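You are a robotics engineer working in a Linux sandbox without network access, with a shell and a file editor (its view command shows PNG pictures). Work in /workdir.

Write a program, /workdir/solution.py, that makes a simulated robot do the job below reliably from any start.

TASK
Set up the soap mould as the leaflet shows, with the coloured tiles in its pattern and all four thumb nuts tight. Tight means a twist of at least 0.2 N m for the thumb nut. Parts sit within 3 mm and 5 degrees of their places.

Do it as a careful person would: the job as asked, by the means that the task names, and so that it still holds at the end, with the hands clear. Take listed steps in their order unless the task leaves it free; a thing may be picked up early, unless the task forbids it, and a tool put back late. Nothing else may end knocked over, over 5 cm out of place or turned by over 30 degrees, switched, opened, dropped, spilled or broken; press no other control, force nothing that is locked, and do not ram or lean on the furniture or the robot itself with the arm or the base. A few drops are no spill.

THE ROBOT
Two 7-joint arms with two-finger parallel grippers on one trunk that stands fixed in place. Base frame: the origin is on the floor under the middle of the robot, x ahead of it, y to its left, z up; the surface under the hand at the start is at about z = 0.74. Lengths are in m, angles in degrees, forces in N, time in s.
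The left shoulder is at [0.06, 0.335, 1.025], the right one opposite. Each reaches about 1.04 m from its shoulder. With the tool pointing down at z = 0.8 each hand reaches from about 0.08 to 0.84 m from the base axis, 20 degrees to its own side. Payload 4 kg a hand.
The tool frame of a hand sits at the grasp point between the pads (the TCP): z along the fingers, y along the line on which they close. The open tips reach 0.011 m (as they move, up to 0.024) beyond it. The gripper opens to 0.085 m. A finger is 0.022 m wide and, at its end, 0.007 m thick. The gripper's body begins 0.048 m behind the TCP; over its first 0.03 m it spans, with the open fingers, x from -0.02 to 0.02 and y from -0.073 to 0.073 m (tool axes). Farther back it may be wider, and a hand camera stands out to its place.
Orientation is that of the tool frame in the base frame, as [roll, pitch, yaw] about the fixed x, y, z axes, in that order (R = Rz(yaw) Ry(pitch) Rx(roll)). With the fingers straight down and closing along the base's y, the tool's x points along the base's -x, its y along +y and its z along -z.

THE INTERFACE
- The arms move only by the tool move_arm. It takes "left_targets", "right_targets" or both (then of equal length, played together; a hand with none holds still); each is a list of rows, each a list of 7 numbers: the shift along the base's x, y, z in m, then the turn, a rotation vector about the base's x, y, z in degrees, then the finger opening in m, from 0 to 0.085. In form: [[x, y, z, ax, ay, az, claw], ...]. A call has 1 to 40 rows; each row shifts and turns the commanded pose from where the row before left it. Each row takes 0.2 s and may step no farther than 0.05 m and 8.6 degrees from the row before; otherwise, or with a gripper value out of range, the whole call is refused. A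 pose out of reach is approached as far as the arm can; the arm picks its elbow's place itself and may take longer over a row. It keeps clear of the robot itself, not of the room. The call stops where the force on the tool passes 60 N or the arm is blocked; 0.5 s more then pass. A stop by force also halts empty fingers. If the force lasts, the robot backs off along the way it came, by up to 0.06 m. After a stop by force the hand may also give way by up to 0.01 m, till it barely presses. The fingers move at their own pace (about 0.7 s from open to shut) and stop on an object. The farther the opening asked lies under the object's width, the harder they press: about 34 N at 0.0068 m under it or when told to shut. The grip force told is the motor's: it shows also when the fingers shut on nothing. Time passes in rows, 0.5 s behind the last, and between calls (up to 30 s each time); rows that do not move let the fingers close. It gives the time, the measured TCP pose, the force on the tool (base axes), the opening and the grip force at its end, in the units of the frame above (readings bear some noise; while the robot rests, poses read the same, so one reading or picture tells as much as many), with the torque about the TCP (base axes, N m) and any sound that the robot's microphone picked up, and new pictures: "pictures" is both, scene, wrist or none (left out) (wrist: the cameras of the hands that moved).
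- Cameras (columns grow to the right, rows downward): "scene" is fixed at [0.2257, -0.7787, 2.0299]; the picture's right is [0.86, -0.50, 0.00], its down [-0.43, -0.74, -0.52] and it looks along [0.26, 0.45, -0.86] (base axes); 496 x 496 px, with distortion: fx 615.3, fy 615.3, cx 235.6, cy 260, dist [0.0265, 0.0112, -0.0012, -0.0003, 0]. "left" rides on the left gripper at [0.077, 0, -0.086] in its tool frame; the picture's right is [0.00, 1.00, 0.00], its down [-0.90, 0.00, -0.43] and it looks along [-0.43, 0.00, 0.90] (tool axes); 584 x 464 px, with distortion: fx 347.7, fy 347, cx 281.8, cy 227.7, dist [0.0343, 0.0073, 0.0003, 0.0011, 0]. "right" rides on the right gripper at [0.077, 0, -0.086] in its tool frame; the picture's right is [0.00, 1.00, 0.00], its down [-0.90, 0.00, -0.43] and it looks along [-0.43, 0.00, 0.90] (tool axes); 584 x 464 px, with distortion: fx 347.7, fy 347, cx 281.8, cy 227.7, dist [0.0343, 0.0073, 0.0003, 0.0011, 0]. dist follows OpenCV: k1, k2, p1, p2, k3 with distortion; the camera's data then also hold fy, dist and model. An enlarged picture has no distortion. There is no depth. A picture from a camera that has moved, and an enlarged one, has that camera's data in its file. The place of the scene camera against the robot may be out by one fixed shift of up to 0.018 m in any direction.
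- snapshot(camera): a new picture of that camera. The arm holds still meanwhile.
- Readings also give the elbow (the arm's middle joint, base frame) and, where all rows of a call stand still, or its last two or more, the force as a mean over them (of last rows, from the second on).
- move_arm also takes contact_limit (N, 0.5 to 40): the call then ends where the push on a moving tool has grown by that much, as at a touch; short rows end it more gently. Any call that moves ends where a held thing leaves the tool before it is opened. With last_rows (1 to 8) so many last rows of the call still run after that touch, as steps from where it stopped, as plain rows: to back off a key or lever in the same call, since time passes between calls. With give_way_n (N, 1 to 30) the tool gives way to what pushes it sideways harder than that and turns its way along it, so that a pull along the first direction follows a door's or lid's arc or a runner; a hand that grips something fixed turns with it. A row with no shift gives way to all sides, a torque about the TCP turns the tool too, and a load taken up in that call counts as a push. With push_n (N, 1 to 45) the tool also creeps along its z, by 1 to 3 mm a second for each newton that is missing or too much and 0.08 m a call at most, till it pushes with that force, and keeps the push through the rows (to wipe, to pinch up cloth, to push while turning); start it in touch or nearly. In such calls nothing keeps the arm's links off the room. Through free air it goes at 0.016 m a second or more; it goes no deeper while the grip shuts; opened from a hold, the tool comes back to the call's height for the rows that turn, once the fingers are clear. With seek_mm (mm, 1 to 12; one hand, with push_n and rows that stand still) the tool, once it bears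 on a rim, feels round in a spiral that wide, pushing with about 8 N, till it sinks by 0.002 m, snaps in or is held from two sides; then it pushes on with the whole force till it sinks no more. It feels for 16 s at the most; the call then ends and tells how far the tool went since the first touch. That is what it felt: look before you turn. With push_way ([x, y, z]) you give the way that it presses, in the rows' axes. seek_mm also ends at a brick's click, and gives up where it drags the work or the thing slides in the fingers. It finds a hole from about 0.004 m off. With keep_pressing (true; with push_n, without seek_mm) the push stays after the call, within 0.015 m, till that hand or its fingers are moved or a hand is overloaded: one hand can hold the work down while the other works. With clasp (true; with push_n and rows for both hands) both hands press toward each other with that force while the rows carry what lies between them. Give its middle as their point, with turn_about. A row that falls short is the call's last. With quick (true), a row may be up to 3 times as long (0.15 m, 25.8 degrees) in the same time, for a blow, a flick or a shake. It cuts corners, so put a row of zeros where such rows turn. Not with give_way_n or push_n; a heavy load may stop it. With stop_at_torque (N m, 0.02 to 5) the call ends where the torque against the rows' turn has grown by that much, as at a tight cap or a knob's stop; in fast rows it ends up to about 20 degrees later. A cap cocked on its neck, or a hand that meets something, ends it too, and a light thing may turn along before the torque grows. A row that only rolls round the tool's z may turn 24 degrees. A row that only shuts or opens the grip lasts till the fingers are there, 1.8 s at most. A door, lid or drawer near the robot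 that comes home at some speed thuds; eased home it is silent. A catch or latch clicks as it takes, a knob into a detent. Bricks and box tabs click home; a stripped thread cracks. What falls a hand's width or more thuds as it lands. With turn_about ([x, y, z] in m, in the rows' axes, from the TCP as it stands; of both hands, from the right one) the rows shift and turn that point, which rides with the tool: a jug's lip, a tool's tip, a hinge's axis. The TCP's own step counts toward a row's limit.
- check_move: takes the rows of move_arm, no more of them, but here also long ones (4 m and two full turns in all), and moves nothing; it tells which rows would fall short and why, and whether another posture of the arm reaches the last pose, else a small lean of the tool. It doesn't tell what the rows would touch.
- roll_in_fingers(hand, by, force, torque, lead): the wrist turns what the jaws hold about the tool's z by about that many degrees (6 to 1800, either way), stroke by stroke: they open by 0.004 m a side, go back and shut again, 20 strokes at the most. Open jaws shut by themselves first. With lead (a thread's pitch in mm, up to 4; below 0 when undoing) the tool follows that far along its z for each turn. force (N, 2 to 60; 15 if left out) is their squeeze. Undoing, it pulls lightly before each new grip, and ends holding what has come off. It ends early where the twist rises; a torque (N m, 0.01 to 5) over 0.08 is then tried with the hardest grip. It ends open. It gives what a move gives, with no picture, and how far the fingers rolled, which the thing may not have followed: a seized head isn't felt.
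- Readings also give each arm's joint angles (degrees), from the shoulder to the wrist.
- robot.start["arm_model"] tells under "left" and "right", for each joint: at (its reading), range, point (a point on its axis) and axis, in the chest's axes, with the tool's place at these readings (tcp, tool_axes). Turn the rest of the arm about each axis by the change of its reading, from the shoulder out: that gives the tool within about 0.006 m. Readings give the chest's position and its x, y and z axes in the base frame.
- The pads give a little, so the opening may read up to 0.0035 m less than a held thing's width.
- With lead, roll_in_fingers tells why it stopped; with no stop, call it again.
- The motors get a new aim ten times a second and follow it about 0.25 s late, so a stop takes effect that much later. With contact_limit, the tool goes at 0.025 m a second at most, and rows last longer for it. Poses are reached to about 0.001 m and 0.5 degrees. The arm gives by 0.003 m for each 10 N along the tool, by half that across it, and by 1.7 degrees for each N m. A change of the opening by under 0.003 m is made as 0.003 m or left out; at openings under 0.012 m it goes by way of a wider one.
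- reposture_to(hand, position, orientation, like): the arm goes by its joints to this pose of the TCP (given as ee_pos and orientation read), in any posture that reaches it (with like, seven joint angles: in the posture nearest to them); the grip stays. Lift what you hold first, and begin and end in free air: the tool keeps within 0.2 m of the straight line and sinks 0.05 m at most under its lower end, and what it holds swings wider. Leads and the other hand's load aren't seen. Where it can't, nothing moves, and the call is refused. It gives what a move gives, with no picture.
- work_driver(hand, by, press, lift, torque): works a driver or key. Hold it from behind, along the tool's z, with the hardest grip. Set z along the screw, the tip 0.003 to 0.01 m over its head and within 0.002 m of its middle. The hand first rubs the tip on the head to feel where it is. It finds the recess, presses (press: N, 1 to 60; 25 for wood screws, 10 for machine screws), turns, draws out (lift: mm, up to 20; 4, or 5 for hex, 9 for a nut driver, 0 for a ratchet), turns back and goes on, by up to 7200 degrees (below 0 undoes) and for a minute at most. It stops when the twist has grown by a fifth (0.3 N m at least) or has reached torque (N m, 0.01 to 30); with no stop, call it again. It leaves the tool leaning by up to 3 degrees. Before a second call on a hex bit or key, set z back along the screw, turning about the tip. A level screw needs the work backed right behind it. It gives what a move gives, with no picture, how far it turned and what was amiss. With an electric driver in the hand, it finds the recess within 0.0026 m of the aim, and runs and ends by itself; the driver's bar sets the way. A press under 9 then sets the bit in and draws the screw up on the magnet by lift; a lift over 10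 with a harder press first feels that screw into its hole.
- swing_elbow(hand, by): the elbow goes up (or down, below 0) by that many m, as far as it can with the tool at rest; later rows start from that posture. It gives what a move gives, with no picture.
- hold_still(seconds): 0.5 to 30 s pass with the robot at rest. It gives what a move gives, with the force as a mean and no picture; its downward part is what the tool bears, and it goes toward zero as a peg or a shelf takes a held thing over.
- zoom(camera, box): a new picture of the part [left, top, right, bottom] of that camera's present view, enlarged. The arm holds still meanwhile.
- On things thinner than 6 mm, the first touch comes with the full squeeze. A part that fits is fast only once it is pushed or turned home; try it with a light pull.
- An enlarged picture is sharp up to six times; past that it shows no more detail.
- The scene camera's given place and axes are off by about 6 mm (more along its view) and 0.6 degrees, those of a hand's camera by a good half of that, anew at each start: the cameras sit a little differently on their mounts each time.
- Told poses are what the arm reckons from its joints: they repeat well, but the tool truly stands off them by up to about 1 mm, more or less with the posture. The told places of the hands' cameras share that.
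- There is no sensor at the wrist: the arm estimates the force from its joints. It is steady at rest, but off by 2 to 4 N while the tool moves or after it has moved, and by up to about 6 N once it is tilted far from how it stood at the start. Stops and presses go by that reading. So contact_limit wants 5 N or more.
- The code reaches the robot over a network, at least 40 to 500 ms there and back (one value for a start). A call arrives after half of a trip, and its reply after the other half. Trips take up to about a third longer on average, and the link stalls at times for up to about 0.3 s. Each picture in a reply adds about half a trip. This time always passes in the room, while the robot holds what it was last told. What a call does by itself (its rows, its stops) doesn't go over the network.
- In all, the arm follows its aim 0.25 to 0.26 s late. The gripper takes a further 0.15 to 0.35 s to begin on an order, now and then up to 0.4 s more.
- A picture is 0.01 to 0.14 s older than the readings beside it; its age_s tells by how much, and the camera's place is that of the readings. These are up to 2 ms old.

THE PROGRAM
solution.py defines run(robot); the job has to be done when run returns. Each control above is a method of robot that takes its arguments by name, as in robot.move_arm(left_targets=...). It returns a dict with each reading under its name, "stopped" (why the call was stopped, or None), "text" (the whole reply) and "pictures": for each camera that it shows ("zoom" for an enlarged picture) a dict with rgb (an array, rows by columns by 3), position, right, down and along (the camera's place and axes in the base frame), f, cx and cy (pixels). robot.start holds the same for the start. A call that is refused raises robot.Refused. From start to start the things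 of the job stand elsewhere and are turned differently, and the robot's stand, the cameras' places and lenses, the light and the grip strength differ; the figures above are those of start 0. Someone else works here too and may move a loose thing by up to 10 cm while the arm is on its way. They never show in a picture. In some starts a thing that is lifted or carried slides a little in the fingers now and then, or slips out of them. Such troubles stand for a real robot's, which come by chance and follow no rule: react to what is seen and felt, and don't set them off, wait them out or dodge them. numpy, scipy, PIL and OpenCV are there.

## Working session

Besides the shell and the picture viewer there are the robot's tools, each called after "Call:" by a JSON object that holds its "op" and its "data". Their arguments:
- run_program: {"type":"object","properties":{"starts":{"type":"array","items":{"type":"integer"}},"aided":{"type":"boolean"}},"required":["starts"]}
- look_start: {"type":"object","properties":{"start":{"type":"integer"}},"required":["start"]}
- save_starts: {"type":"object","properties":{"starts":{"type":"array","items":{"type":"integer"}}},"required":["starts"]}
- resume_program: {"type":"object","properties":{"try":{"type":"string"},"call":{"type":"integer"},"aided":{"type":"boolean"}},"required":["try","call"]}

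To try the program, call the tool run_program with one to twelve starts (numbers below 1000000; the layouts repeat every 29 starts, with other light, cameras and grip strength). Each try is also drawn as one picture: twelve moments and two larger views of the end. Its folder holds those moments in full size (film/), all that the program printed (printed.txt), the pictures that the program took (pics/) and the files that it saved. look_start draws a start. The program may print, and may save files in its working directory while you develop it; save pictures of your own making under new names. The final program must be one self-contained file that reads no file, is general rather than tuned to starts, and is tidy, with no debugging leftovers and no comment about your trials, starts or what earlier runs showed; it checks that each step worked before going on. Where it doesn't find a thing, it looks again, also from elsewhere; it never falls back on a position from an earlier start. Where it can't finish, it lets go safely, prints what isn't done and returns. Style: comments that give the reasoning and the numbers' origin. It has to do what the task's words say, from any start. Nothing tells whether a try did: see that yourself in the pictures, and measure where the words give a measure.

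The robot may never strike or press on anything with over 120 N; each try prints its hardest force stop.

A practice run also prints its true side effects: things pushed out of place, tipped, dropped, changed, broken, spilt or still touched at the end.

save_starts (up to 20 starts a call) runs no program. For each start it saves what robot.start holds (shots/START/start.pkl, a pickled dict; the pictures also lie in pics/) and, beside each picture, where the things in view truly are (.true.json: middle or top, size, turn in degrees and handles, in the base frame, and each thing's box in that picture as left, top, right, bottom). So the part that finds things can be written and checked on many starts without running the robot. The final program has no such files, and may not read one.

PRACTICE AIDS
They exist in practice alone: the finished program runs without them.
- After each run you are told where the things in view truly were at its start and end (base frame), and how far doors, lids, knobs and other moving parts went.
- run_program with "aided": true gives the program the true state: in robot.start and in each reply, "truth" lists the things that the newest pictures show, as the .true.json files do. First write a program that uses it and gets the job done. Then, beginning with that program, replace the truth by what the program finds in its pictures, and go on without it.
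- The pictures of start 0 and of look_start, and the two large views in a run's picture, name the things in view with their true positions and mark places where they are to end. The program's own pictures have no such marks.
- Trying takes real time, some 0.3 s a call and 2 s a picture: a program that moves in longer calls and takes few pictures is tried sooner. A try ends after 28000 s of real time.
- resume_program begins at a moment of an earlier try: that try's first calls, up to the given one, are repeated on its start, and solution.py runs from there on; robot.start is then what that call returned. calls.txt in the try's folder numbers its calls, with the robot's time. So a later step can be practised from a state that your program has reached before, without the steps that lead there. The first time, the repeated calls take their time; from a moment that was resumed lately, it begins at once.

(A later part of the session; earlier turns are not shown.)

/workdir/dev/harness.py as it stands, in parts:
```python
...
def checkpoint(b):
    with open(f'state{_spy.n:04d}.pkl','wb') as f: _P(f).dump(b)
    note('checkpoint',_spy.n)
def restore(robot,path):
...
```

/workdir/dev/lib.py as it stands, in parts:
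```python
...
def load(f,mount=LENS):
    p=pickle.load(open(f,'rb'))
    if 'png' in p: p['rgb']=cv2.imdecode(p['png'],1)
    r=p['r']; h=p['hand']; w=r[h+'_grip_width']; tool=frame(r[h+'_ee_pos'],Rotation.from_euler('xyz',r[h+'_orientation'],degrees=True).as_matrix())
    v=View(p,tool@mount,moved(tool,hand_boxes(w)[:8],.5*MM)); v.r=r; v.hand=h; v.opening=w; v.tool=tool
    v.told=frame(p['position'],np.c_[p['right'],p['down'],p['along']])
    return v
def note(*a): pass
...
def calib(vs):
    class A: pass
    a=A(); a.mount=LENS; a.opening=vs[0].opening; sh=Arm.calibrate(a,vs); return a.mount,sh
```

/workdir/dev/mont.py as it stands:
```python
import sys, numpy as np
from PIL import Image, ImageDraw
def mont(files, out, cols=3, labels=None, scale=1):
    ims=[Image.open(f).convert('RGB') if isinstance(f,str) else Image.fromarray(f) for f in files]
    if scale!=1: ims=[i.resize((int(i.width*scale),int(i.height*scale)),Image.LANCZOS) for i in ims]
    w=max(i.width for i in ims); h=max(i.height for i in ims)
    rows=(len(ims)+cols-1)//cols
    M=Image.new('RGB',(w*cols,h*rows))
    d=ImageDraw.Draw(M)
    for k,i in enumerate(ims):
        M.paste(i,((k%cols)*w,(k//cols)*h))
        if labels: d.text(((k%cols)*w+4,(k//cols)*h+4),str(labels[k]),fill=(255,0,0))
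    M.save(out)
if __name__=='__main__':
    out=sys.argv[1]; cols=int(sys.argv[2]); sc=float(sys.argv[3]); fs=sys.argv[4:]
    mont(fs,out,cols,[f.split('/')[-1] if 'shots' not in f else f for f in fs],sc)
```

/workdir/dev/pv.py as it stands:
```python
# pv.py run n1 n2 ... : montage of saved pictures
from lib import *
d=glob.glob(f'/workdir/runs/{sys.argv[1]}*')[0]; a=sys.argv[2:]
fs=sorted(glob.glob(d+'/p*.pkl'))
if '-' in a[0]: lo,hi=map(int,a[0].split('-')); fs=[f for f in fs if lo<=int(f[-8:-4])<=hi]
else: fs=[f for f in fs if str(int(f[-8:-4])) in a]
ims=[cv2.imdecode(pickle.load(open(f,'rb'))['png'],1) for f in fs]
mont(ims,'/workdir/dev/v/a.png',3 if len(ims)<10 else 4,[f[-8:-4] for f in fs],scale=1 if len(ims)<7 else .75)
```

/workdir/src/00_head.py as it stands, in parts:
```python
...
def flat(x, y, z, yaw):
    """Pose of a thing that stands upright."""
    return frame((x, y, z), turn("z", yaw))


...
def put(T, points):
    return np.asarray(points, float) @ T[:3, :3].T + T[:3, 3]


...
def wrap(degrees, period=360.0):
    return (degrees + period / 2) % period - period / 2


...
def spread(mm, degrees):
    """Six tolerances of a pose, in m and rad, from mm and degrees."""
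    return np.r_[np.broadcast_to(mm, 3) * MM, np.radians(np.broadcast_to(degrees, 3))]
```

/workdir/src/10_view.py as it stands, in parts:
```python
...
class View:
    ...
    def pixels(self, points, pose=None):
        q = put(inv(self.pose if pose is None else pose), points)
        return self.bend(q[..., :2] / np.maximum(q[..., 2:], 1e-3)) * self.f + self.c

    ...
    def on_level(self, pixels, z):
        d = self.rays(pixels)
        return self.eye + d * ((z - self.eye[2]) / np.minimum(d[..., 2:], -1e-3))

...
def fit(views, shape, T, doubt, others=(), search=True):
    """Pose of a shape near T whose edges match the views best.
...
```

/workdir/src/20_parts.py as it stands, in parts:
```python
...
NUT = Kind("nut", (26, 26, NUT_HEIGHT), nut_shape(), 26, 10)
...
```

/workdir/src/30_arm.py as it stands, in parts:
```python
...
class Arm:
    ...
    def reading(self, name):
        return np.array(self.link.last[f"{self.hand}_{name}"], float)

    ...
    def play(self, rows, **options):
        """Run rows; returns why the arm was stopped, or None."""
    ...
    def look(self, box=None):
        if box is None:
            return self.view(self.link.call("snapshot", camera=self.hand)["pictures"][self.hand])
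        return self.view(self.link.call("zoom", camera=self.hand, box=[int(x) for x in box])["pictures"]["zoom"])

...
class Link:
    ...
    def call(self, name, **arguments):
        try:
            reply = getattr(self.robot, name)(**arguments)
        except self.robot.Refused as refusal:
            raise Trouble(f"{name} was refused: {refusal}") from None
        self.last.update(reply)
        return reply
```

```bash
cd /workdir; cut -c1-420 runs/015_start0/calls.log | sed -e "s/{'left_mean.*//" | tail -42; cd dev; python pv.py 015 8-30
```

```text
left_ft_torque: [0.02, 0.24, 0.0]
left_grip_width: 0.0851
left_grip_force: 0.1
left_joint angles: [-35.9, 7.2, -8.7, 92.5, 0.8, 80.6, 117.3]
left_elbow: [0.0989, 0.3651, 1.442]
right_ee_pos: [0.4595, -0.058, 0.8282]
right_orientation: [179.3, 0.6, -133.4]
right_contact_force: [-0.1, -0.7, 0.2]
right_mean force: [0.02, -0.72, 0.47]
right_ft_torque: [0.14, 0.08, 0.06]
right_grip_width: 0.0383
right_grip_force: 0.1
right_joint angles: [56.2, 41.2, 35.9, 97.9, -31.2, 50.8, -140.2]
right_elbow: [0.221, -0.1011, 1.3389]
chest positio
   # pos [-0.14, 0.51, -3.34, -1.96, 0.61, -179.77]
21 t=456.2 zoom {'camera': 'right', 'box': [202, 235, 346, 350]} -> [0.4595, -0.058, 0.8282] [179.3, 0.6, -133.4] F[-0.1, -0.7, 0.2] T[0.14, 0.08, 0.06] w0.0383 g0.1 q7=-140.2  {'4.03 times; it has an f, cx and cy of its own': ''}
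22 t=515.8 roll_in_fingers {'hand': 'right', 'by': 720, 'force': 15, 'torque': 0.3, 'lead': 1.0} -> [0.4595, -0.0579, 0.8279] [179.3, 1.0, -133.9] F[-0.4, -0.7, -1.1] T[0.12, -0.05, 0.01] w0.0383 g0.0 q7=-140.0  
   # time_s: 515.8
left_ee_pos: [0.3773, 0.4981, 1.0806]
left_orientation: [180.0, -0.3, -90.2]
left_contact_force: [1.6, 0.8, -0.3]
left_mean force: [1.6, 0.8, -0.26]
left_ft_torque: [-0.09, 0.3, 0.0]
left_grip_width: 0.0851
left_grip_force: 0.0
left_joint angles: [-35.9, 7.2, -8.7, 92.5, 0.8, 80.6, 117.3]
left_elbow: [0.0989, 0.3651, 1.442]
right_ee_pos: [0.4595, -0.0579, 0.8279]
right_orientation: [179.3, 1.0, -133.9]
right_contact_force: [-0.4, -0.7, -1.1]
right_mean force: [-0.43, -0.8, -1.05]
right_ft_torque: [0.12, -0.05, 0.01]
right_grip_width: 0.0383
right_grip_force: 0.0
right_joint angles: [56.5, 41.1, 36.4, 98.4, -31.8, 50.3, -140.0]
right_elbow: [0.2201, -0.1001, 1.339]
chest positio
   # pos [-0.07, 0.44, -3.04, -2.59, 0.61, -179.27]
23 t=515.8 zoom {'camera': 'right', 'box': [202, 235, 346, 350]} -> [0.4595, -0.0579, 0.8279] [179.3, 1.0, -133.9] F[-0.4, -0.7, -1.1] T[0.12, -0.05, 0.01] w0.0383 g0.0 q7=-140.0  {'4.03 times; it has an f, cx and cy of its own': ''}
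   # checkpoint 23
   # real time 388.72
```

View /workdir/dev/v/a.png

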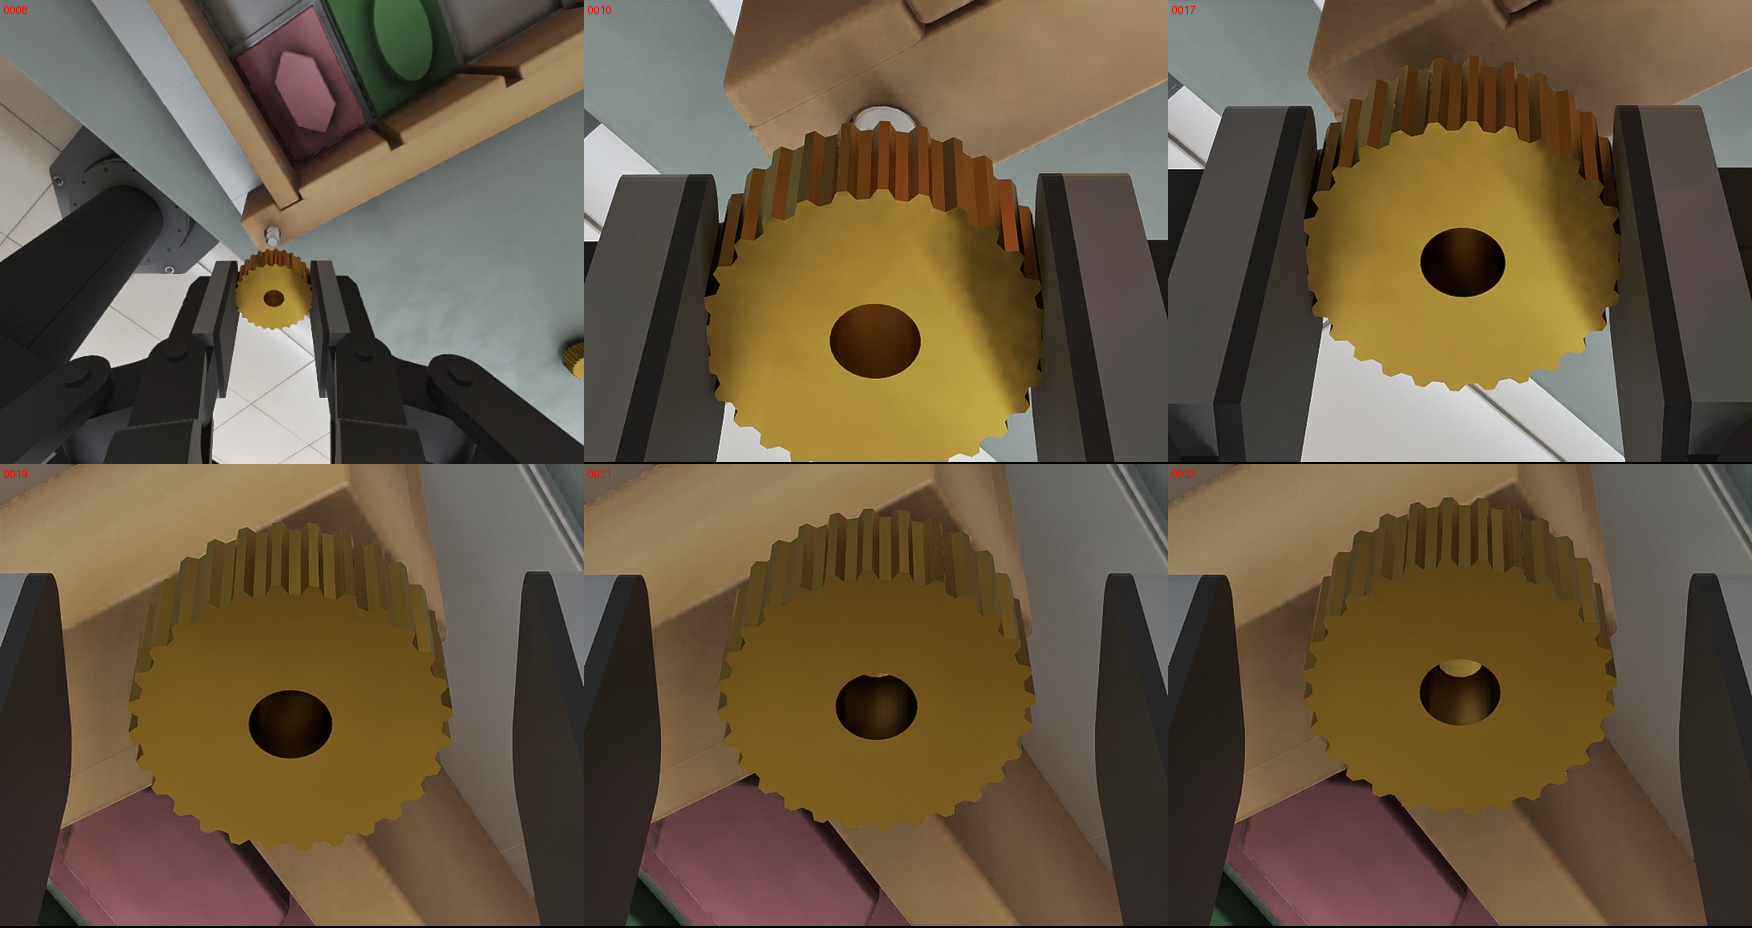

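```bash
cd /workdir; grep -E '^([0-9]+ |   # (down|pos|grip|in hand|base|pick|settle))' runs/015_start0/calls.log | cut -c1-250 | sed -e "s/{'left_mean.*//" | grep -vE '^(1|2|3|4|5|6|7|8|9|10|11|12|13|14|15) '; python - <<'E'
import pickle
for n in (19,21,23):
    r=pickle.load(open(f'/workdir/runs/015_start0/p00{n}.pkl','rb'))['r']
    print([ (k,v) for k,v in r.items() if not k.startswith(('left','right','chest'))])
E
cat runs/015_start0/calls.txt | tail -8
```

```text
   # pick nut [-0.11, 0.12, 0.02, 0.0, 0.0, -0.0] 0.9714 70
   # grip None 0.0257
   # in hand [0.09, 0.06, -0.83, -0.0, -0.34, 0.0] 1.0 67
   # base [0.79, 0.8, 0.54, 0.0, 0.0, 0.03] 0.959 561
   # settle [0.16, 0.03, -0.43, 0.06, -0.09, -0.16]
   # in hand [-0.24, -0.27, -0.39, 0.06, -0.37, 0.0] 0.6557 61
   # down [-0.59, -0.05, -12.73, -0.11, 0.25, -0.06] [0.1, -0.9, 0.5]
   # down [-0.71, 0.1, -10.33, -0.11, 0.25, -0.06] [0.8, -1.1, 1.5]
   # down [-0.61, 0.04, -8.23, -0.11, 0.25, -0.06] [1.6, -2.2, 1.1]
   # down [-0.43, 0.07, -5.13, -0.11, 0.25, -0.06] [-0.1, -1.6, -2.6]
   # down [-0.43, 0.07, -5.13, -0.01, 0.25, -0.06] [-0.6, -2.4, 2.8]
16 t=347.4 move_arm {'right_targets': 5} -> [0.459, -0.058, 0.83] [-179.7, 0.3, 47.0] F[-1.6, -3.4, 6.6] T[0.31, 0.15, 0.22] w0.0257 g33.5 q7=-12.8  
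   # down [-0.51, 0.13, -5.13, -0.01, 0.35, -0.16] [-1.6, -3.4, 6.6]
17 t=347.4 zoom {'camera': 'right', 'box': [202, 235, 344, 347]} -> [0.459, -0.058, 0.83] [-179.7, 0.3, 47.0] F[-1.6, -3.4, 6.6] T[0.31, 0.15, 0.22] w0.0257 g33.5 q7=-12.8  {'4.12 times; it has an f, cx and cy of its own': ''}
18 t=397.3 roll_in_fingers {'hand': 'right', 'by': 720, 'force': 15, 'torque': 0.3, 'lead': 1.0} -> [0.4591, -0.0585, 0.8291] [179.2, 0.0, -133.0] F[-0.6, -1.2, -0.4] T[0.09, 0.05, 0.16] w0.0383 g0.1 q7=-141.3  
   # pos [-0.79, 0.55, -4.23, 1.02, -0.77, 179.84]
19 t=397.3 zoom {'camera': 'right', 'box': [203, 236, 346, 349]} -> [0.4591, -0.0585, 0.8291] [179.2, 0.0, -133.0] F[-0.6, -1.2, -0.4] T[0.09, 0.05, 0.16] w0.0383 g0.1 q7=-141.3  {'4.09 times; it has an f, cx and cy of its own': ''}
20 t=456.2 roll_in_fingers {'hand': 'right', 'by': 720, 'force': 15, 'torque': 0.3, 'lead': 1.0} -> [0.4595, -0.058, 0.8282] [179.3, 0.6, -133.4] F[-0.1, -0.7, 0.2] T[0.14, 0.08, 0.06] w0.0383 g0.1 q7=-140.2  
   # pos [-0.14, 0.51, -3.34, -1.96, 0.61, -179.77]
21 t=456.2 zoom {'camera': 'right', 'box': [202, 235, 346, 350]} -> [0.4595, -0.058, 0.8282] [179.3, 0.6, -133.4] F[-0.1, -0.7, 0.2] T[0.14, 0.08, 0.06] w0.0383 g0.1 q7=-140.2  {'4.03 times; it has an f, cx and cy of its own': ''}
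22 t=515.8 roll_in_fingers {'hand': 'right', 'by': 720, 'force': 15, 'torque': 0.3, 'lead': 1.0} -> [0.4595, -0.0579, 0.8279] [179.3, 1.0, -133.9] F[-0.4, -0.7, -1.1] T[0.12, -0.05, 0.01] w0.0383 g0.0 q7=-140.0  
   # pos [-0.07, 0.44, -3.04, -2.59, 0.61, -179.27]
23 t=515.8 zoom {'camera': 'right', 'box': [202, 235, 346, 350]} -> [0.4595, -0.0579, 0.8279] [179.3, 1.0, -133.9] F[-0.4, -0.7, -1.1] T[0.12, -0.05, 0.01] w0.0383 g0.0 q7=-140.0  {'4.03 times; it has an f, cx and cy of its own': ''}
[('stopped', None), ('time_s', 397.3), ('4.98 times; it has an f, cx and cy of its own', ''), ('taken', ''), ('4.40 times; it has an f, cx and cy of its own', ''), ('4.12 times; it has an f, cx and cy of its own', ''), ('fingers rolled', 720.0), ('strokes', 5), ('4.09 times; it has an f, cx and cy of its own', '')]
[('stopped', None), ('time_s', 456.2), ('4.98 times; it has an f, cx and cy of its own', ''), ('taken', ''), ('4.40 times; it has an f, cx and cy of its own', ''), ('4.12 times; it has an f, cx and cy of its own', ''), ('fingers rolled', 720.0), ('strokes', 5), ('4.09 times; it has an f, cx and cy of its own', ''), ('4.03 times; it has an f, cx and cy of its own', '')]
[('stopped', None), ('time_s', 515.8), ('4.98 times; it has an f, cx and cy of its own', ''), ('taken', ''), ('4.40 times; it has an f, cx and cy of its own', ''), ('4.12 times; it has an f, cx and cy of its own', ''), ('fingers rolled', 720.0), ('strokes', 5), ('4.09 times; it has an f, cx and cy of its own', ''), ('4.03 times; it has an f, cx and cy of its own', '')]
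224 347.4 s move_arm
225 347.6 s zoom
226 397.3 s roll_in_fingers
227 397.5 s zoom
228 456.2 s roll_in_fingers
229 456.4 s zoom
230 515.8 s roll_in_fingers
231 516.0 s zoom
```

```bash
cd /workdir; cat > dev/main3.py <<'E'

def S(d): return np.round(np.asarray(d)*[1e3,1e3,1e3,57.3,57.3,57.3],2)
def run(robot):
    b=restore(robot,'/workdir/runs/015_start0/state0023.pkl')
    L,arm=b.arms
    for k in range(2):
        r=b.link.call('roll_in_fingers',hand=arm.hand,by=720,force=15,torque=.3,lead=1.0)
        note([l for l in r['text'].split('\n') if not l.startswith(('left','right','chest'))]); note([k for k in r if not k.startswith(('left','right','chest'))])
        arm.look([202,235,346,350])
    checkpoint(b)
E
dev/mk dev/main3.py
```

```text
(no output)
```

Call:
{"op": "resume_program", "data": {"try": "015_start0", "call": 231}}

```text
start 0: the program ran to its end; ended at 586 s after 4 calls; force stops 0; side effects: none; picture: runs/016_start0/film.png
truly, at the start (base frame, m): soap mould base middle [0.583, -0.012, 0.772], turned 167.0 degrees; mould tile middle [0.497, -0.527, 0.749], turned 55.0 degrees; mould tile middle [0.671, -0.603, 0.749], turned -153.0 degrees; mould tile middle [0.742, -0.368, 0.749], turned -177.0 degrees; mould tile middle [0.656, -0.463, 0.749], turned -55.0 degrees; mould tile middle [0.594, -0.214, 0.749], turned -95.0 degrees; mould tile middle [0.84, -0.412, 0.749], turned -33.0 degrees; mould tile middle [0.809, -0.142, 0.749], turned 132.0 degrees; mould tile middle [0.716, -0.186, 0.749], turned 157.0 degrees; grooved side middle [0.539, 0.249, 0.76], turned -102.0 degrees; grooved side middle [0.447, 0.309, 0.76], turned -102.0 degrees; end board middle [0.773, 0.401, 0.76], turned 45.0 degrees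; end board middle [0.628, 0.467, 0.76], turned -97.0 degrees; short divider middle [0.704, 0.25, 0.768], turned 0.0 degrees; short divider middle [0.704, 0.208, 0.768], turned 0.0 degrees; short divider middle [0.704, 0.166, 0.768], turned 0.0 degrees
truly, at the end (base frame, m): soap mould base middle [0.583, -0.012, 0.772], turned 167.0 degrees; mould tile middle [0.497, -0.527, 0.749], turned 55.0 degrees; mould tile middle [0.671, -0.603, 0.749], turned -153.0 degrees; mould tile middle [0.554, -0.038, 0.761], turned 167.0 degrees; mould tile middle [0.509, -0.027, 0.761], turned -13.0 degrees; mould tile middle [0.657, 0.002, 0.761], turned -13.0 degrees; mould tile middle [0.84, -0.412, 0.749], turned -33.0 degrees; mould tile middle [0.809, -0.142, 0.749], turned 132.0 degrees; mould tile middle [0.716, -0.186, 0.749], turned 157.0 degrees; grooved side middle [0.566, -0.081, 0.775], turned 167.0 degrees; grooved side middle [0.598, 0.057, 0.775], turned -13.0 degrees; end board middle [0.676, -0.035, 0.775], turned -13.0 degrees; end board middle [0.489, 0.009, 0.775], turned 167.0 degrees; short divider middle [0.704, 0.25, 0.768], turned 0.0 degrees; short divider middle [0.704, 0.208, 0.768], turned 0.0 degrees; short divider middle [0.704, 0.166, 0.768], turned 0.0 degrees
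```

```bash
cd /workdir; cut -c1-520 runs/016_start0/calls.log; python - <<'E'
import sys; sys.path.insert(0,'dev')
from lib import *
vs=[load('runs/013_start0/p0009.pkl'),load('runs/013_start0/p0011.pkl')]
M=calib(vs)[0]
T=flat(.4595,-.058,.799,0)
for f in ['015_start0/p0017','015_start0/p0019','015_start0/p0021','015_start0/p0023','016_start0/p0002','016_start0/p0004']:
    v=load(f'runs/{f}.pkl',M)
    T2,s,n=fit([v],NUT.shape,T,spread((1.5,1.5,5),0)); print(f,(T2[:3,3]*1e3).round(2),s,n, v.on_level(v.pixels(put(T2,[(0,0,.015)])),.81)[0]*1e3)
E
```

```text
1 t=528.5 roll_in_fingers {'hand': 'right', 'by': 720, 'force': 15, 'torque': 0.3, 'lead': 1.0} -> [0.459, -0.0582, 0.828] [179.4, 0.9, -141.9] F[-0.5, 0.6, 0.8] T[-0.02, 0.04, 0.09] w0.0383 g0.1 q7=-146.9 the twist at the wrist rose to the torque asked for {'left_mean force': [1.53, 0.84, -0.27], 'right_mean force': [-0.66, 0.42, 0.84], 'fingers rolled': 1.0, 'strokes': 2}
   # ['time_s: 528.5', 'fingers rolled: 1.0', 'strokes: 2', 'stopped: the twist at the wrist rose to the torque asked for']
   # ['stopped', 'text', 'time_s', 'fingers rolled', 'strokes', 'pictures']
2 t=528.5 zoom {'camera': 'right', 'box': [202, 235, 346, 350]} -> [0.459, -0.0582, 0.828] [179.4, 0.9, -141.9] F[-0.5, 0.6, 0.8] T[-0.02, 0.04, 0.09] w0.0383 g0.1 q7=-146.9  
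3 t=585.4 roll_in_fingers {'hand': 'right', 'by': 720, 'force': 15, 'torque': 0.3, 'lead': 1.0} -> [0.4587, -0.0579, 0.829] [-179.4, 0.0, 4.3] F[0.6, 0.9, 0.4] T[-0.08, 0.21, 0.13] w0.0383 g0.0 q7=-29.4 the twist at the wrist rose to the torque asked for {'left_mean force': [1.19, 0.2, -0.39], 'right_mean force': [0.56, 0.93, 0.56], 'fingers rolled': 212.0, 'strokes': 6}
   # ['time_s: 585.4', 'fingers rolled: 212.0', 'strokes: 6', 'stopped: the twist at the wrist rose to the torque asked for']
   # ['stopped', 'text', 'time_s', 'fingers rolled', 'strokes', 'pictures']
4 t=585.4 zoom {'camera': 'right', 'box': [202, 235, 346, 350]} -> [0.4587, -0.0579, 0.829] [-179.4, 0.0, 4.3] F[0.6, 0.9, 0.4] T[-0.08, 0.21, 0.13] w0.0383 g0.0 q7=-29.4  
   # checkpoint 4
   # real time 162.0
015_start0/p0017 [458.08 -58.82 798.91] 0.7424242424242424 66 [455.98297685 -60.88501514 810.        ]
015_start0/p0019 [460.42 -56.58 796.94] 0.6857142857142857 70 [461.41843963 -55.53598985 810.        ]
015_start0/p0021 [460.05 -56.96 795.58] 0.5714285714285714 70 [460.34783143 -56.65063407 810.        ]
015_start0/p0023 [459.43 -57.53 794.75] 0.5714285714285714 70 [459.29888442 -57.66803051 810.        ]
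016_start0/p0002 [458.84 -57.94 795.64] 0.5857142857142857 70 [459.22257786 -57.64684438 810.        ]
016_start0/p0004 [458.92 -57.7  794.95] 0.5714285714285714 70 [458.95686325 -57.69891736 810.        ]
```

```bash
cd /workdir; cat > dev/main3.py <<'E'

def S(d): return np.round(np.asarray(d)*[1e3,1e3,1e3,57.3,57.3,57.3],2)
def run(robot):
    b=restore(robot,'/workdir/runs/016_start0/state0004.pkl')
    L,arm=b.arms
    def step(deg,claw):
        arm.play([[0,0,0,0,0,-deg,claw]]+[[0,0,0,0,0,0,claw]]*2)
        return (round(float(arm.reading('orientation')[2]),1),round(float(-arm.reading('ft_torque')[2]),2))
    note('free fwd',[step(2,.038) for k in range(4)])
    note('free back',[step(-2,.038) for k in range(4)])
    arm.play([[0,0,0,0,0,0,0.]]); note(arm.opening,arm.reading('grip_force'))
    arm.look([202,235,346,350])
    note('undo',[step(-(1 if k<6 else 5),0) for k in range(20)])
    arm.look([202,235,346,350])
    out=[]
    for k in range(36):
        out.append(step(4,0))
        if abs(out[-1][1])>.9: break
        if k%9==8: arm.look([202,235,346,350])
    note('redo',out)
    arm.look([202,235,346,350])
E
dev/mk dev/main3.py
```

```text
(no output)
```

Call:
{"op": "resume_program", "data": {"try": "016_start0", "call": 235}}

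```text
start 0: the program ran to its end; ended at 674 s after 72 calls; force stops 0; side effects: sm nut0 is still touched; picture: runs/017_start0/film.png
truly, at the start (base frame, m): soap mould base middle [0.583, -0.012, 0.772], turned 167.0 degrees; mould tile middle [0.497, -0.527, 0.749], turned 55.0 degrees; mould tile middle [0.671, -0.603, 0.749], turned -153.0 degrees; mould tile middle [0.742, -0.368, 0.749], turned -177.0 degrees; mould tile middle [0.656, -0.463, 0.749], turned -55.0 degrees; mould tile middle [0.594, -0.214, 0.749], turned -95.0 degrees; mould tile middle [0.84, -0.412, 0.749], turned -33.0 degrees; mould tile middle [0.809, -0.142, 0.749], turned 132.0 degrees; mould tile middle [0.716, -0.186, 0.749], turned 157.0 degrees; grooved side middle [0.539, 0.249, 0.76], turned -102.0 degrees; grooved side middle [0.447, 0.309, 0.76], turned -102.0 degrees; end board middle [0.773, 0.401, 0.76], turned 45.0 degrees; end board middle [0.628, 0.467, 0.76], turned -97.0 degrees; short divider middle [0.704, 0.25, 0.768], turned 0.0 degrees; short divider middle [0.704, 0.208, 0.768], turned 0.0 degrees; short divider middle [0.704, 0.166, 0.768], turned 0.0 degrees
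truly, at the end (base frame, m): soap mould base middle [0.583, -0.012, 0.772], turned 167.0 degrees; mould tile middle [0.497, -0.527, 0.749], turned 55.0 degrees; mould tile middle [0.671, -0.603, 0.749], turned -153.0 degrees; mould tile middle [0.554, -0.038, 0.761], turned 167.0 degrees; mould tile middle [0.509, -0.027, 0.761], turned -13.0 degrees; mould tile middle [0.657, 0.002, 0.761], turned -13.0 degrees; mould tile middle [0.84, -0.412, 0.749], turned -33.0 degrees; mould tile middle [0.809, -0.142, 0.749], turned 132.0 degrees; mould tile middle [0.716, -0.186, 0.749], turned 157.0 degrees; grooved side middle [0.566, -0.081, 0.775], turned 167.0 degrees; grooved side middle [0.598, 0.057, 0.775], turned -13.0 degrees; end board middle [0.676, -0.035, 0.775], turned -13.0 degrees; end board middle [0.489, 0.009, 0.775], turned 167.0 degrees; short divider middle [0.704, 0.25, 0.768], turned 0.0 degrees; short divider middle [0.704, 0.208, 0.768], turned 0.0 degrees; short divider middle [0.704, 0.166, 0.768], turned 0.0 degrees
```

```bash
cd /workdir; grep '   #' runs/017_start0/calls.log | cut -c1-700; cd dev; python pv.py 017 1-80
```

```text
   # free fwd [(2.4, -0.03), (0.4, -0.06), (-1.6, -0.2), (-3.6, -0.14)]
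   # free back [(-1.6, -0.09), (0.3, -0.08), (2.3, -0.13), (4.3, -0.08)]
   # 0.0257 33.9
   # undo [(5.5, -0.06), (6.2, -0.13), (7.2, -0.08), (8.1, 0.03), (9.0, 0.07), (10.2, 0.07), (14.9, -0.0), (20.2, 0.06), (25.3, 0.11), (30.2, -0.0), (35.5, -0.11), (40.1, -0.09), (45.3, -0.08), (50.2, -0.04), (55.1, -0.04), (60.1, -0.13), (65.2, -0.06), (70.2, -0.16), (75.3, -0.05), (80.4, -0.1)]
   # redo [(76.3, -0.09), (72.3, -0.09), (68.4, -0.12), (64.5, -0.12), (60.5, -0.02), (56.5, -0.08), (52.6, -0.09), (48.6, -0.09), (44.5, 0.02), (40.6, -0.1), (36.4, -0.02), (32.5, -0.08), (28.5, -0.16), (24.7, -0.3), (20.6, -0.12), (16.7, -0.36), (12.9, -0.24), (8.9, -0.29), (4.8, -0.34), (0.9, -0.44), (-3.2, -0.12), (-7.5, -0.3), (-11.3, -0.15), (-15.4, -0.16), (-19.2, -0.11), (-23.2, -0.37), (-27.2, -0.13), (-31.1, -0.29), (-35.2, -0.24), (-39.5, -0.15), (-43.6, -0.09), (-47.5, -0.08), (-51.4, -0.3), (-55.0, -0.33), (-59.2, -0.24), (-63.1, -0.26)]
   # real time 226.47
```

View /workdir/dev/v/a.png

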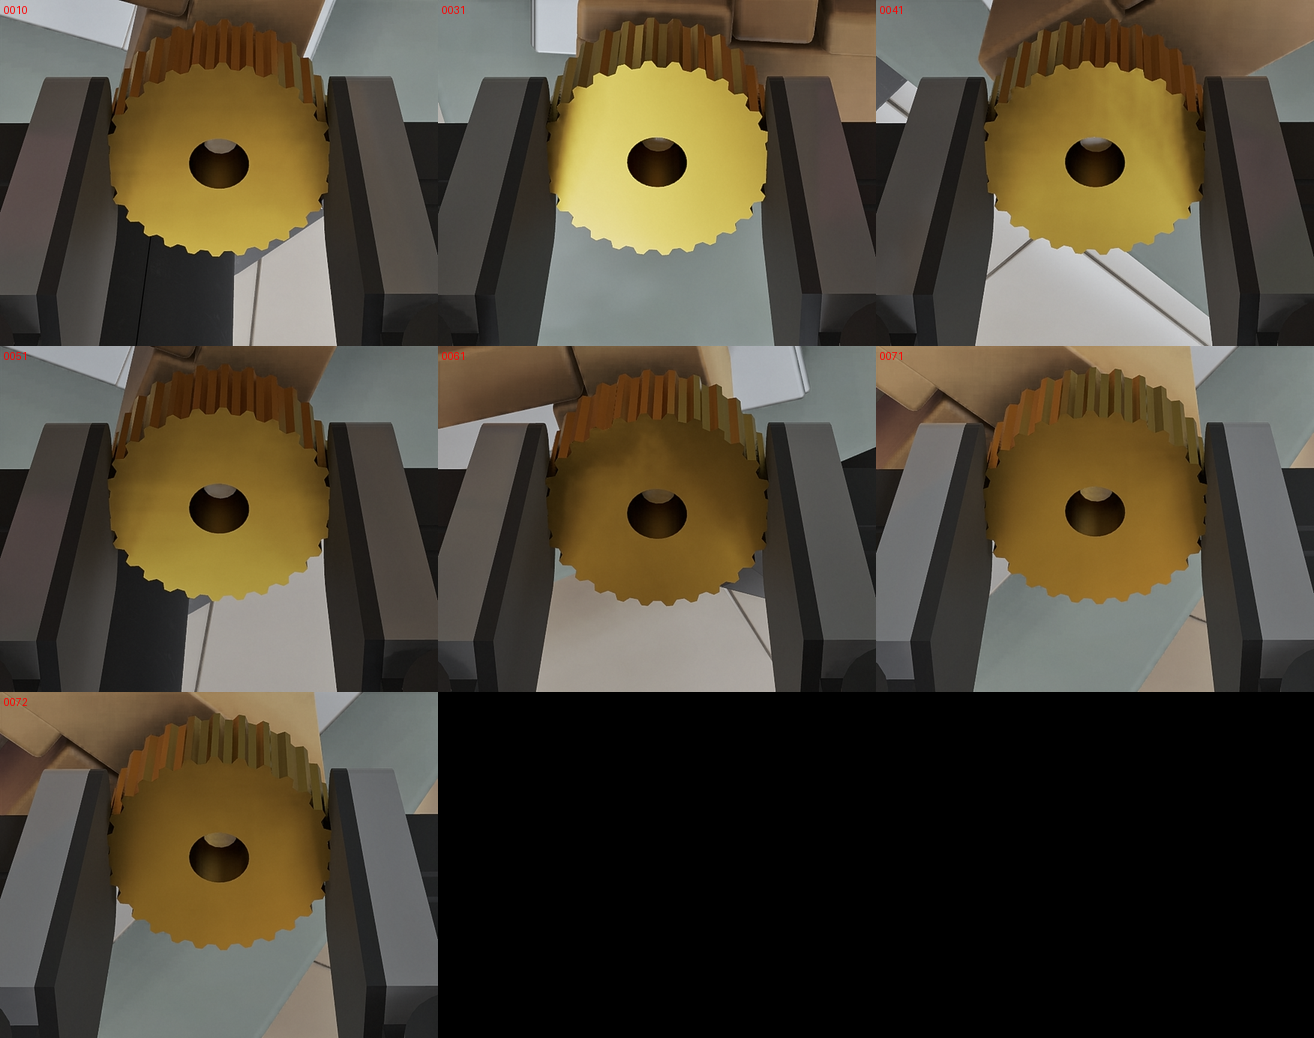

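```bash
cd /workdir; grep -ci 'sound\|crack' runs/01[567]_start0/calls.log; cat > dev/main3.py <<'E'

def S(d): return np.round(np.asarray(d)*[1e3,1e3,1e3,57.3,57.3,57.3],2)
def run(robot):
    b=restore(robot,'/workdir/runs/016_start0/state0004.pkl')
    L,arm=b.arms
    yaw=lambda: float(arm.reading('orientation')[2])
    def sweep(deg,n,claw,tq):
        y=yaw(); st=arm.play([[0,0,0,0,0,-deg,claw]]*n,stop_at_torque=tq)
        return (tq,bool(st),round(wrap(y-yaw()),1),round(float(-arm.reading('ft_torque')[2]),2))
    def grip(c): arm.play([[0,0,0,0,0,0,c]])
    for tq in (.08,.12,.16): note('free',sweep(4,10,.038,tq),sweep(-4,10,.038,tq))
    for tq in (.3,.4,.5,.6,.75):
        grip(0); r=sweep(3,12,0,tq); grip(.036); note('tighten',r); arm.play([[0,0,0,0,0,r[2]/3,.036]]*3)
    for tq in (.2,.3,.4,.5):
        grip(0); r=sweep(-2,12,0,tq); grip(.036); note('undo',r); arm.play([[0,0,0,0,0,r[2]/3,.036]]*3)
    for tq in (.2,.3,.4,.5,.6):
        grip(0); r=sweep(3,14,0,tq); grip(.036); note('tighten',r); arm.play([[0,0,0,0,0,r[2]/3,.036]]*3)
E
dev/mk dev/main3.py
```

```text
runs/015_start0/calls.log:0
runs/016_start0/calls.log:0
runs/017_start0/calls.log:0
```

Call:
{"op": "resume_program", "data": {"try": "016_start0", "call": 235}}

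```text
start 0: the program ran to its end; ended at 700 s after 62 calls; force stops 0; side effects: none; picture: runs/018_start0/film.png
truly, at the start (base frame, m): soap mould base middle [0.583, -0.012, 0.772], turned 167.0 degrees; mould tile middle [0.497, -0.527, 0.749], turned 55.0 degrees; mould tile middle [0.671, -0.603, 0.749], turned -153.0 degrees; mould tile middle [0.742, -0.368, 0.749], turned -177.0 degrees; mould tile middle [0.656, -0.463, 0.749], turned -55.0 degrees; mould tile middle [0.594, -0.214, 0.749], turned -95.0 degrees; mould tile middle [0.84, -0.412, 0.749], turned -33.0 degrees; mould tile middle [0.809, -0.142, 0.749], turned 132.0 degrees; mould tile middle [0.716, -0.186, 0.749], turned 157.0 degrees; grooved side middle [0.539, 0.249, 0.76], turned -102.0 degrees; grooved side middle [0.447, 0.309, 0.76], turned -102.0 degrees; end board middle [0.773, 0.401, 0.76], turned 45.0 degrees; end board middle [0.628, 0.467, 0.76], turned -97.0 degrees; short divider middle [0.704, 0.25, 0.768], turned 0.0 degrees; short divider middle [0.704, 0.208, 0.768], turned 0.0 degrees; short divider middle [0.704, 0.166, 0.768], turned 0.0 degrees
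truly, at the end (base frame, m): soap mould base middle [0.583, -0.012, 0.772], turned 167.0 degrees; mould tile middle [0.497, -0.527, 0.749], turned 55.0 degrees; mould tile middle [0.671, -0.603, 0.749], turned -153.0 degrees; mould tile middle [0.554, -0.038, 0.761], turned 167.0 degrees; mould tile middle [0.509, -0.027, 0.761], turned -13.0 degrees; mould tile middle [0.657, 0.002, 0.761], turned -13.0 degrees; mould tile middle [0.84, -0.412, 0.749], turned -33.0 degrees; mould tile middle [0.809, -0.142, 0.749], turned 132.0 degrees; mould tile middle [0.716, -0.186, 0.749], turned 157.0 degrees; grooved side middle [0.566, -0.081, 0.775], turned 167.0 degrees; grooved side middle [0.598, 0.057, 0.775], turned -13.0 degrees; end board middle [0.676, -0.035, 0.775], turned -13.0 degrees; end board middle [0.489, 0.009, 0.775], turned 167.0 degrees; short divider middle [0.704, 0.25, 0.768], turned 0.0 degrees; short divider middle [0.704, 0.208, 0.768], turned 0.0 degrees; short divider middle [0.704, 0.166, 0.768], turned 0.0 degrees
```

```bash
cd /workdir; grep '   #' runs/018_start0/calls.log | cut -c1-200; grep -E "stop_at" runs/018_start0/calls.log | sed -n '7,8p' | cut -c1-420; grep -ci 'sound\|crack' runs/018_start0/calls.log
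```

```text
   # free (0.08, False, 39.7, -0.16) (0.08, True, -7.5, -0.08)
   # free (0.12, False, 40.3, -0.01) (0.12, False, -40.1, -0.02)
   # free (0.16, False, 40.1, 0.03) (0.16, False, -40.1, -0.03)
   # tighten (0.3, True, 1.6, -0.06)
   # tighten (0.4, False, 35.7, -0.24)
   # tighten (0.5, False, 35.8, -0.36)
   # tighten (0.6, False, 35.5, -0.26)
   # tighten (0.75, False, 35.5, -0.28)
   # undo (0.2, True, -5.3, -0.16)
   # undo (0.3, True, -8.6, -0.07)
   # undo (0.4, True, -15.2, -0.26)
   # undo (0.5, False, -24.1, 0.15)
   # tighten (0.2, True, 0.7, 0.13)
   # tighten (0.3, True, 26.2, -0.05)
   # tighten (0.4, False, 41.8, -0.23)
   # tighten (0.5, True, 6.7, -0.12)
   # tighten (0.6, False, 42.0, -0.14)
   # real time 159.38
8 t=603.5 move_arm {'right_targets': 12, 'stop_at_torque': 0.3} -> [0.4583, -0.0576, 0.8295] [-179.4, 0.1, -29.6] F[0.4, 1.4, 1.5] T[-0.13, 0.17, 0.06] w0.0257 g33.9 q7=-56.5 stopped in row 2 (right hand): the torque grew by the amount asked; the commanded pose is now the measured one {'stopped in row 2 (right hand)': 'the torque grew by the amount asked; the commanded pose is now the measured one'}
12 t=611.7 move_arm {'right_targets': 12, 'stop_at_torque': 0.4} -> [0.4587, -0.0573, 0.8297] [-179.4, 0.2, -63.5] F[-0.1, -1.9, -0.4] T[0.35, 0.14, 0.24] w0.0261 g34.3 q7=-83.8  
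0
```

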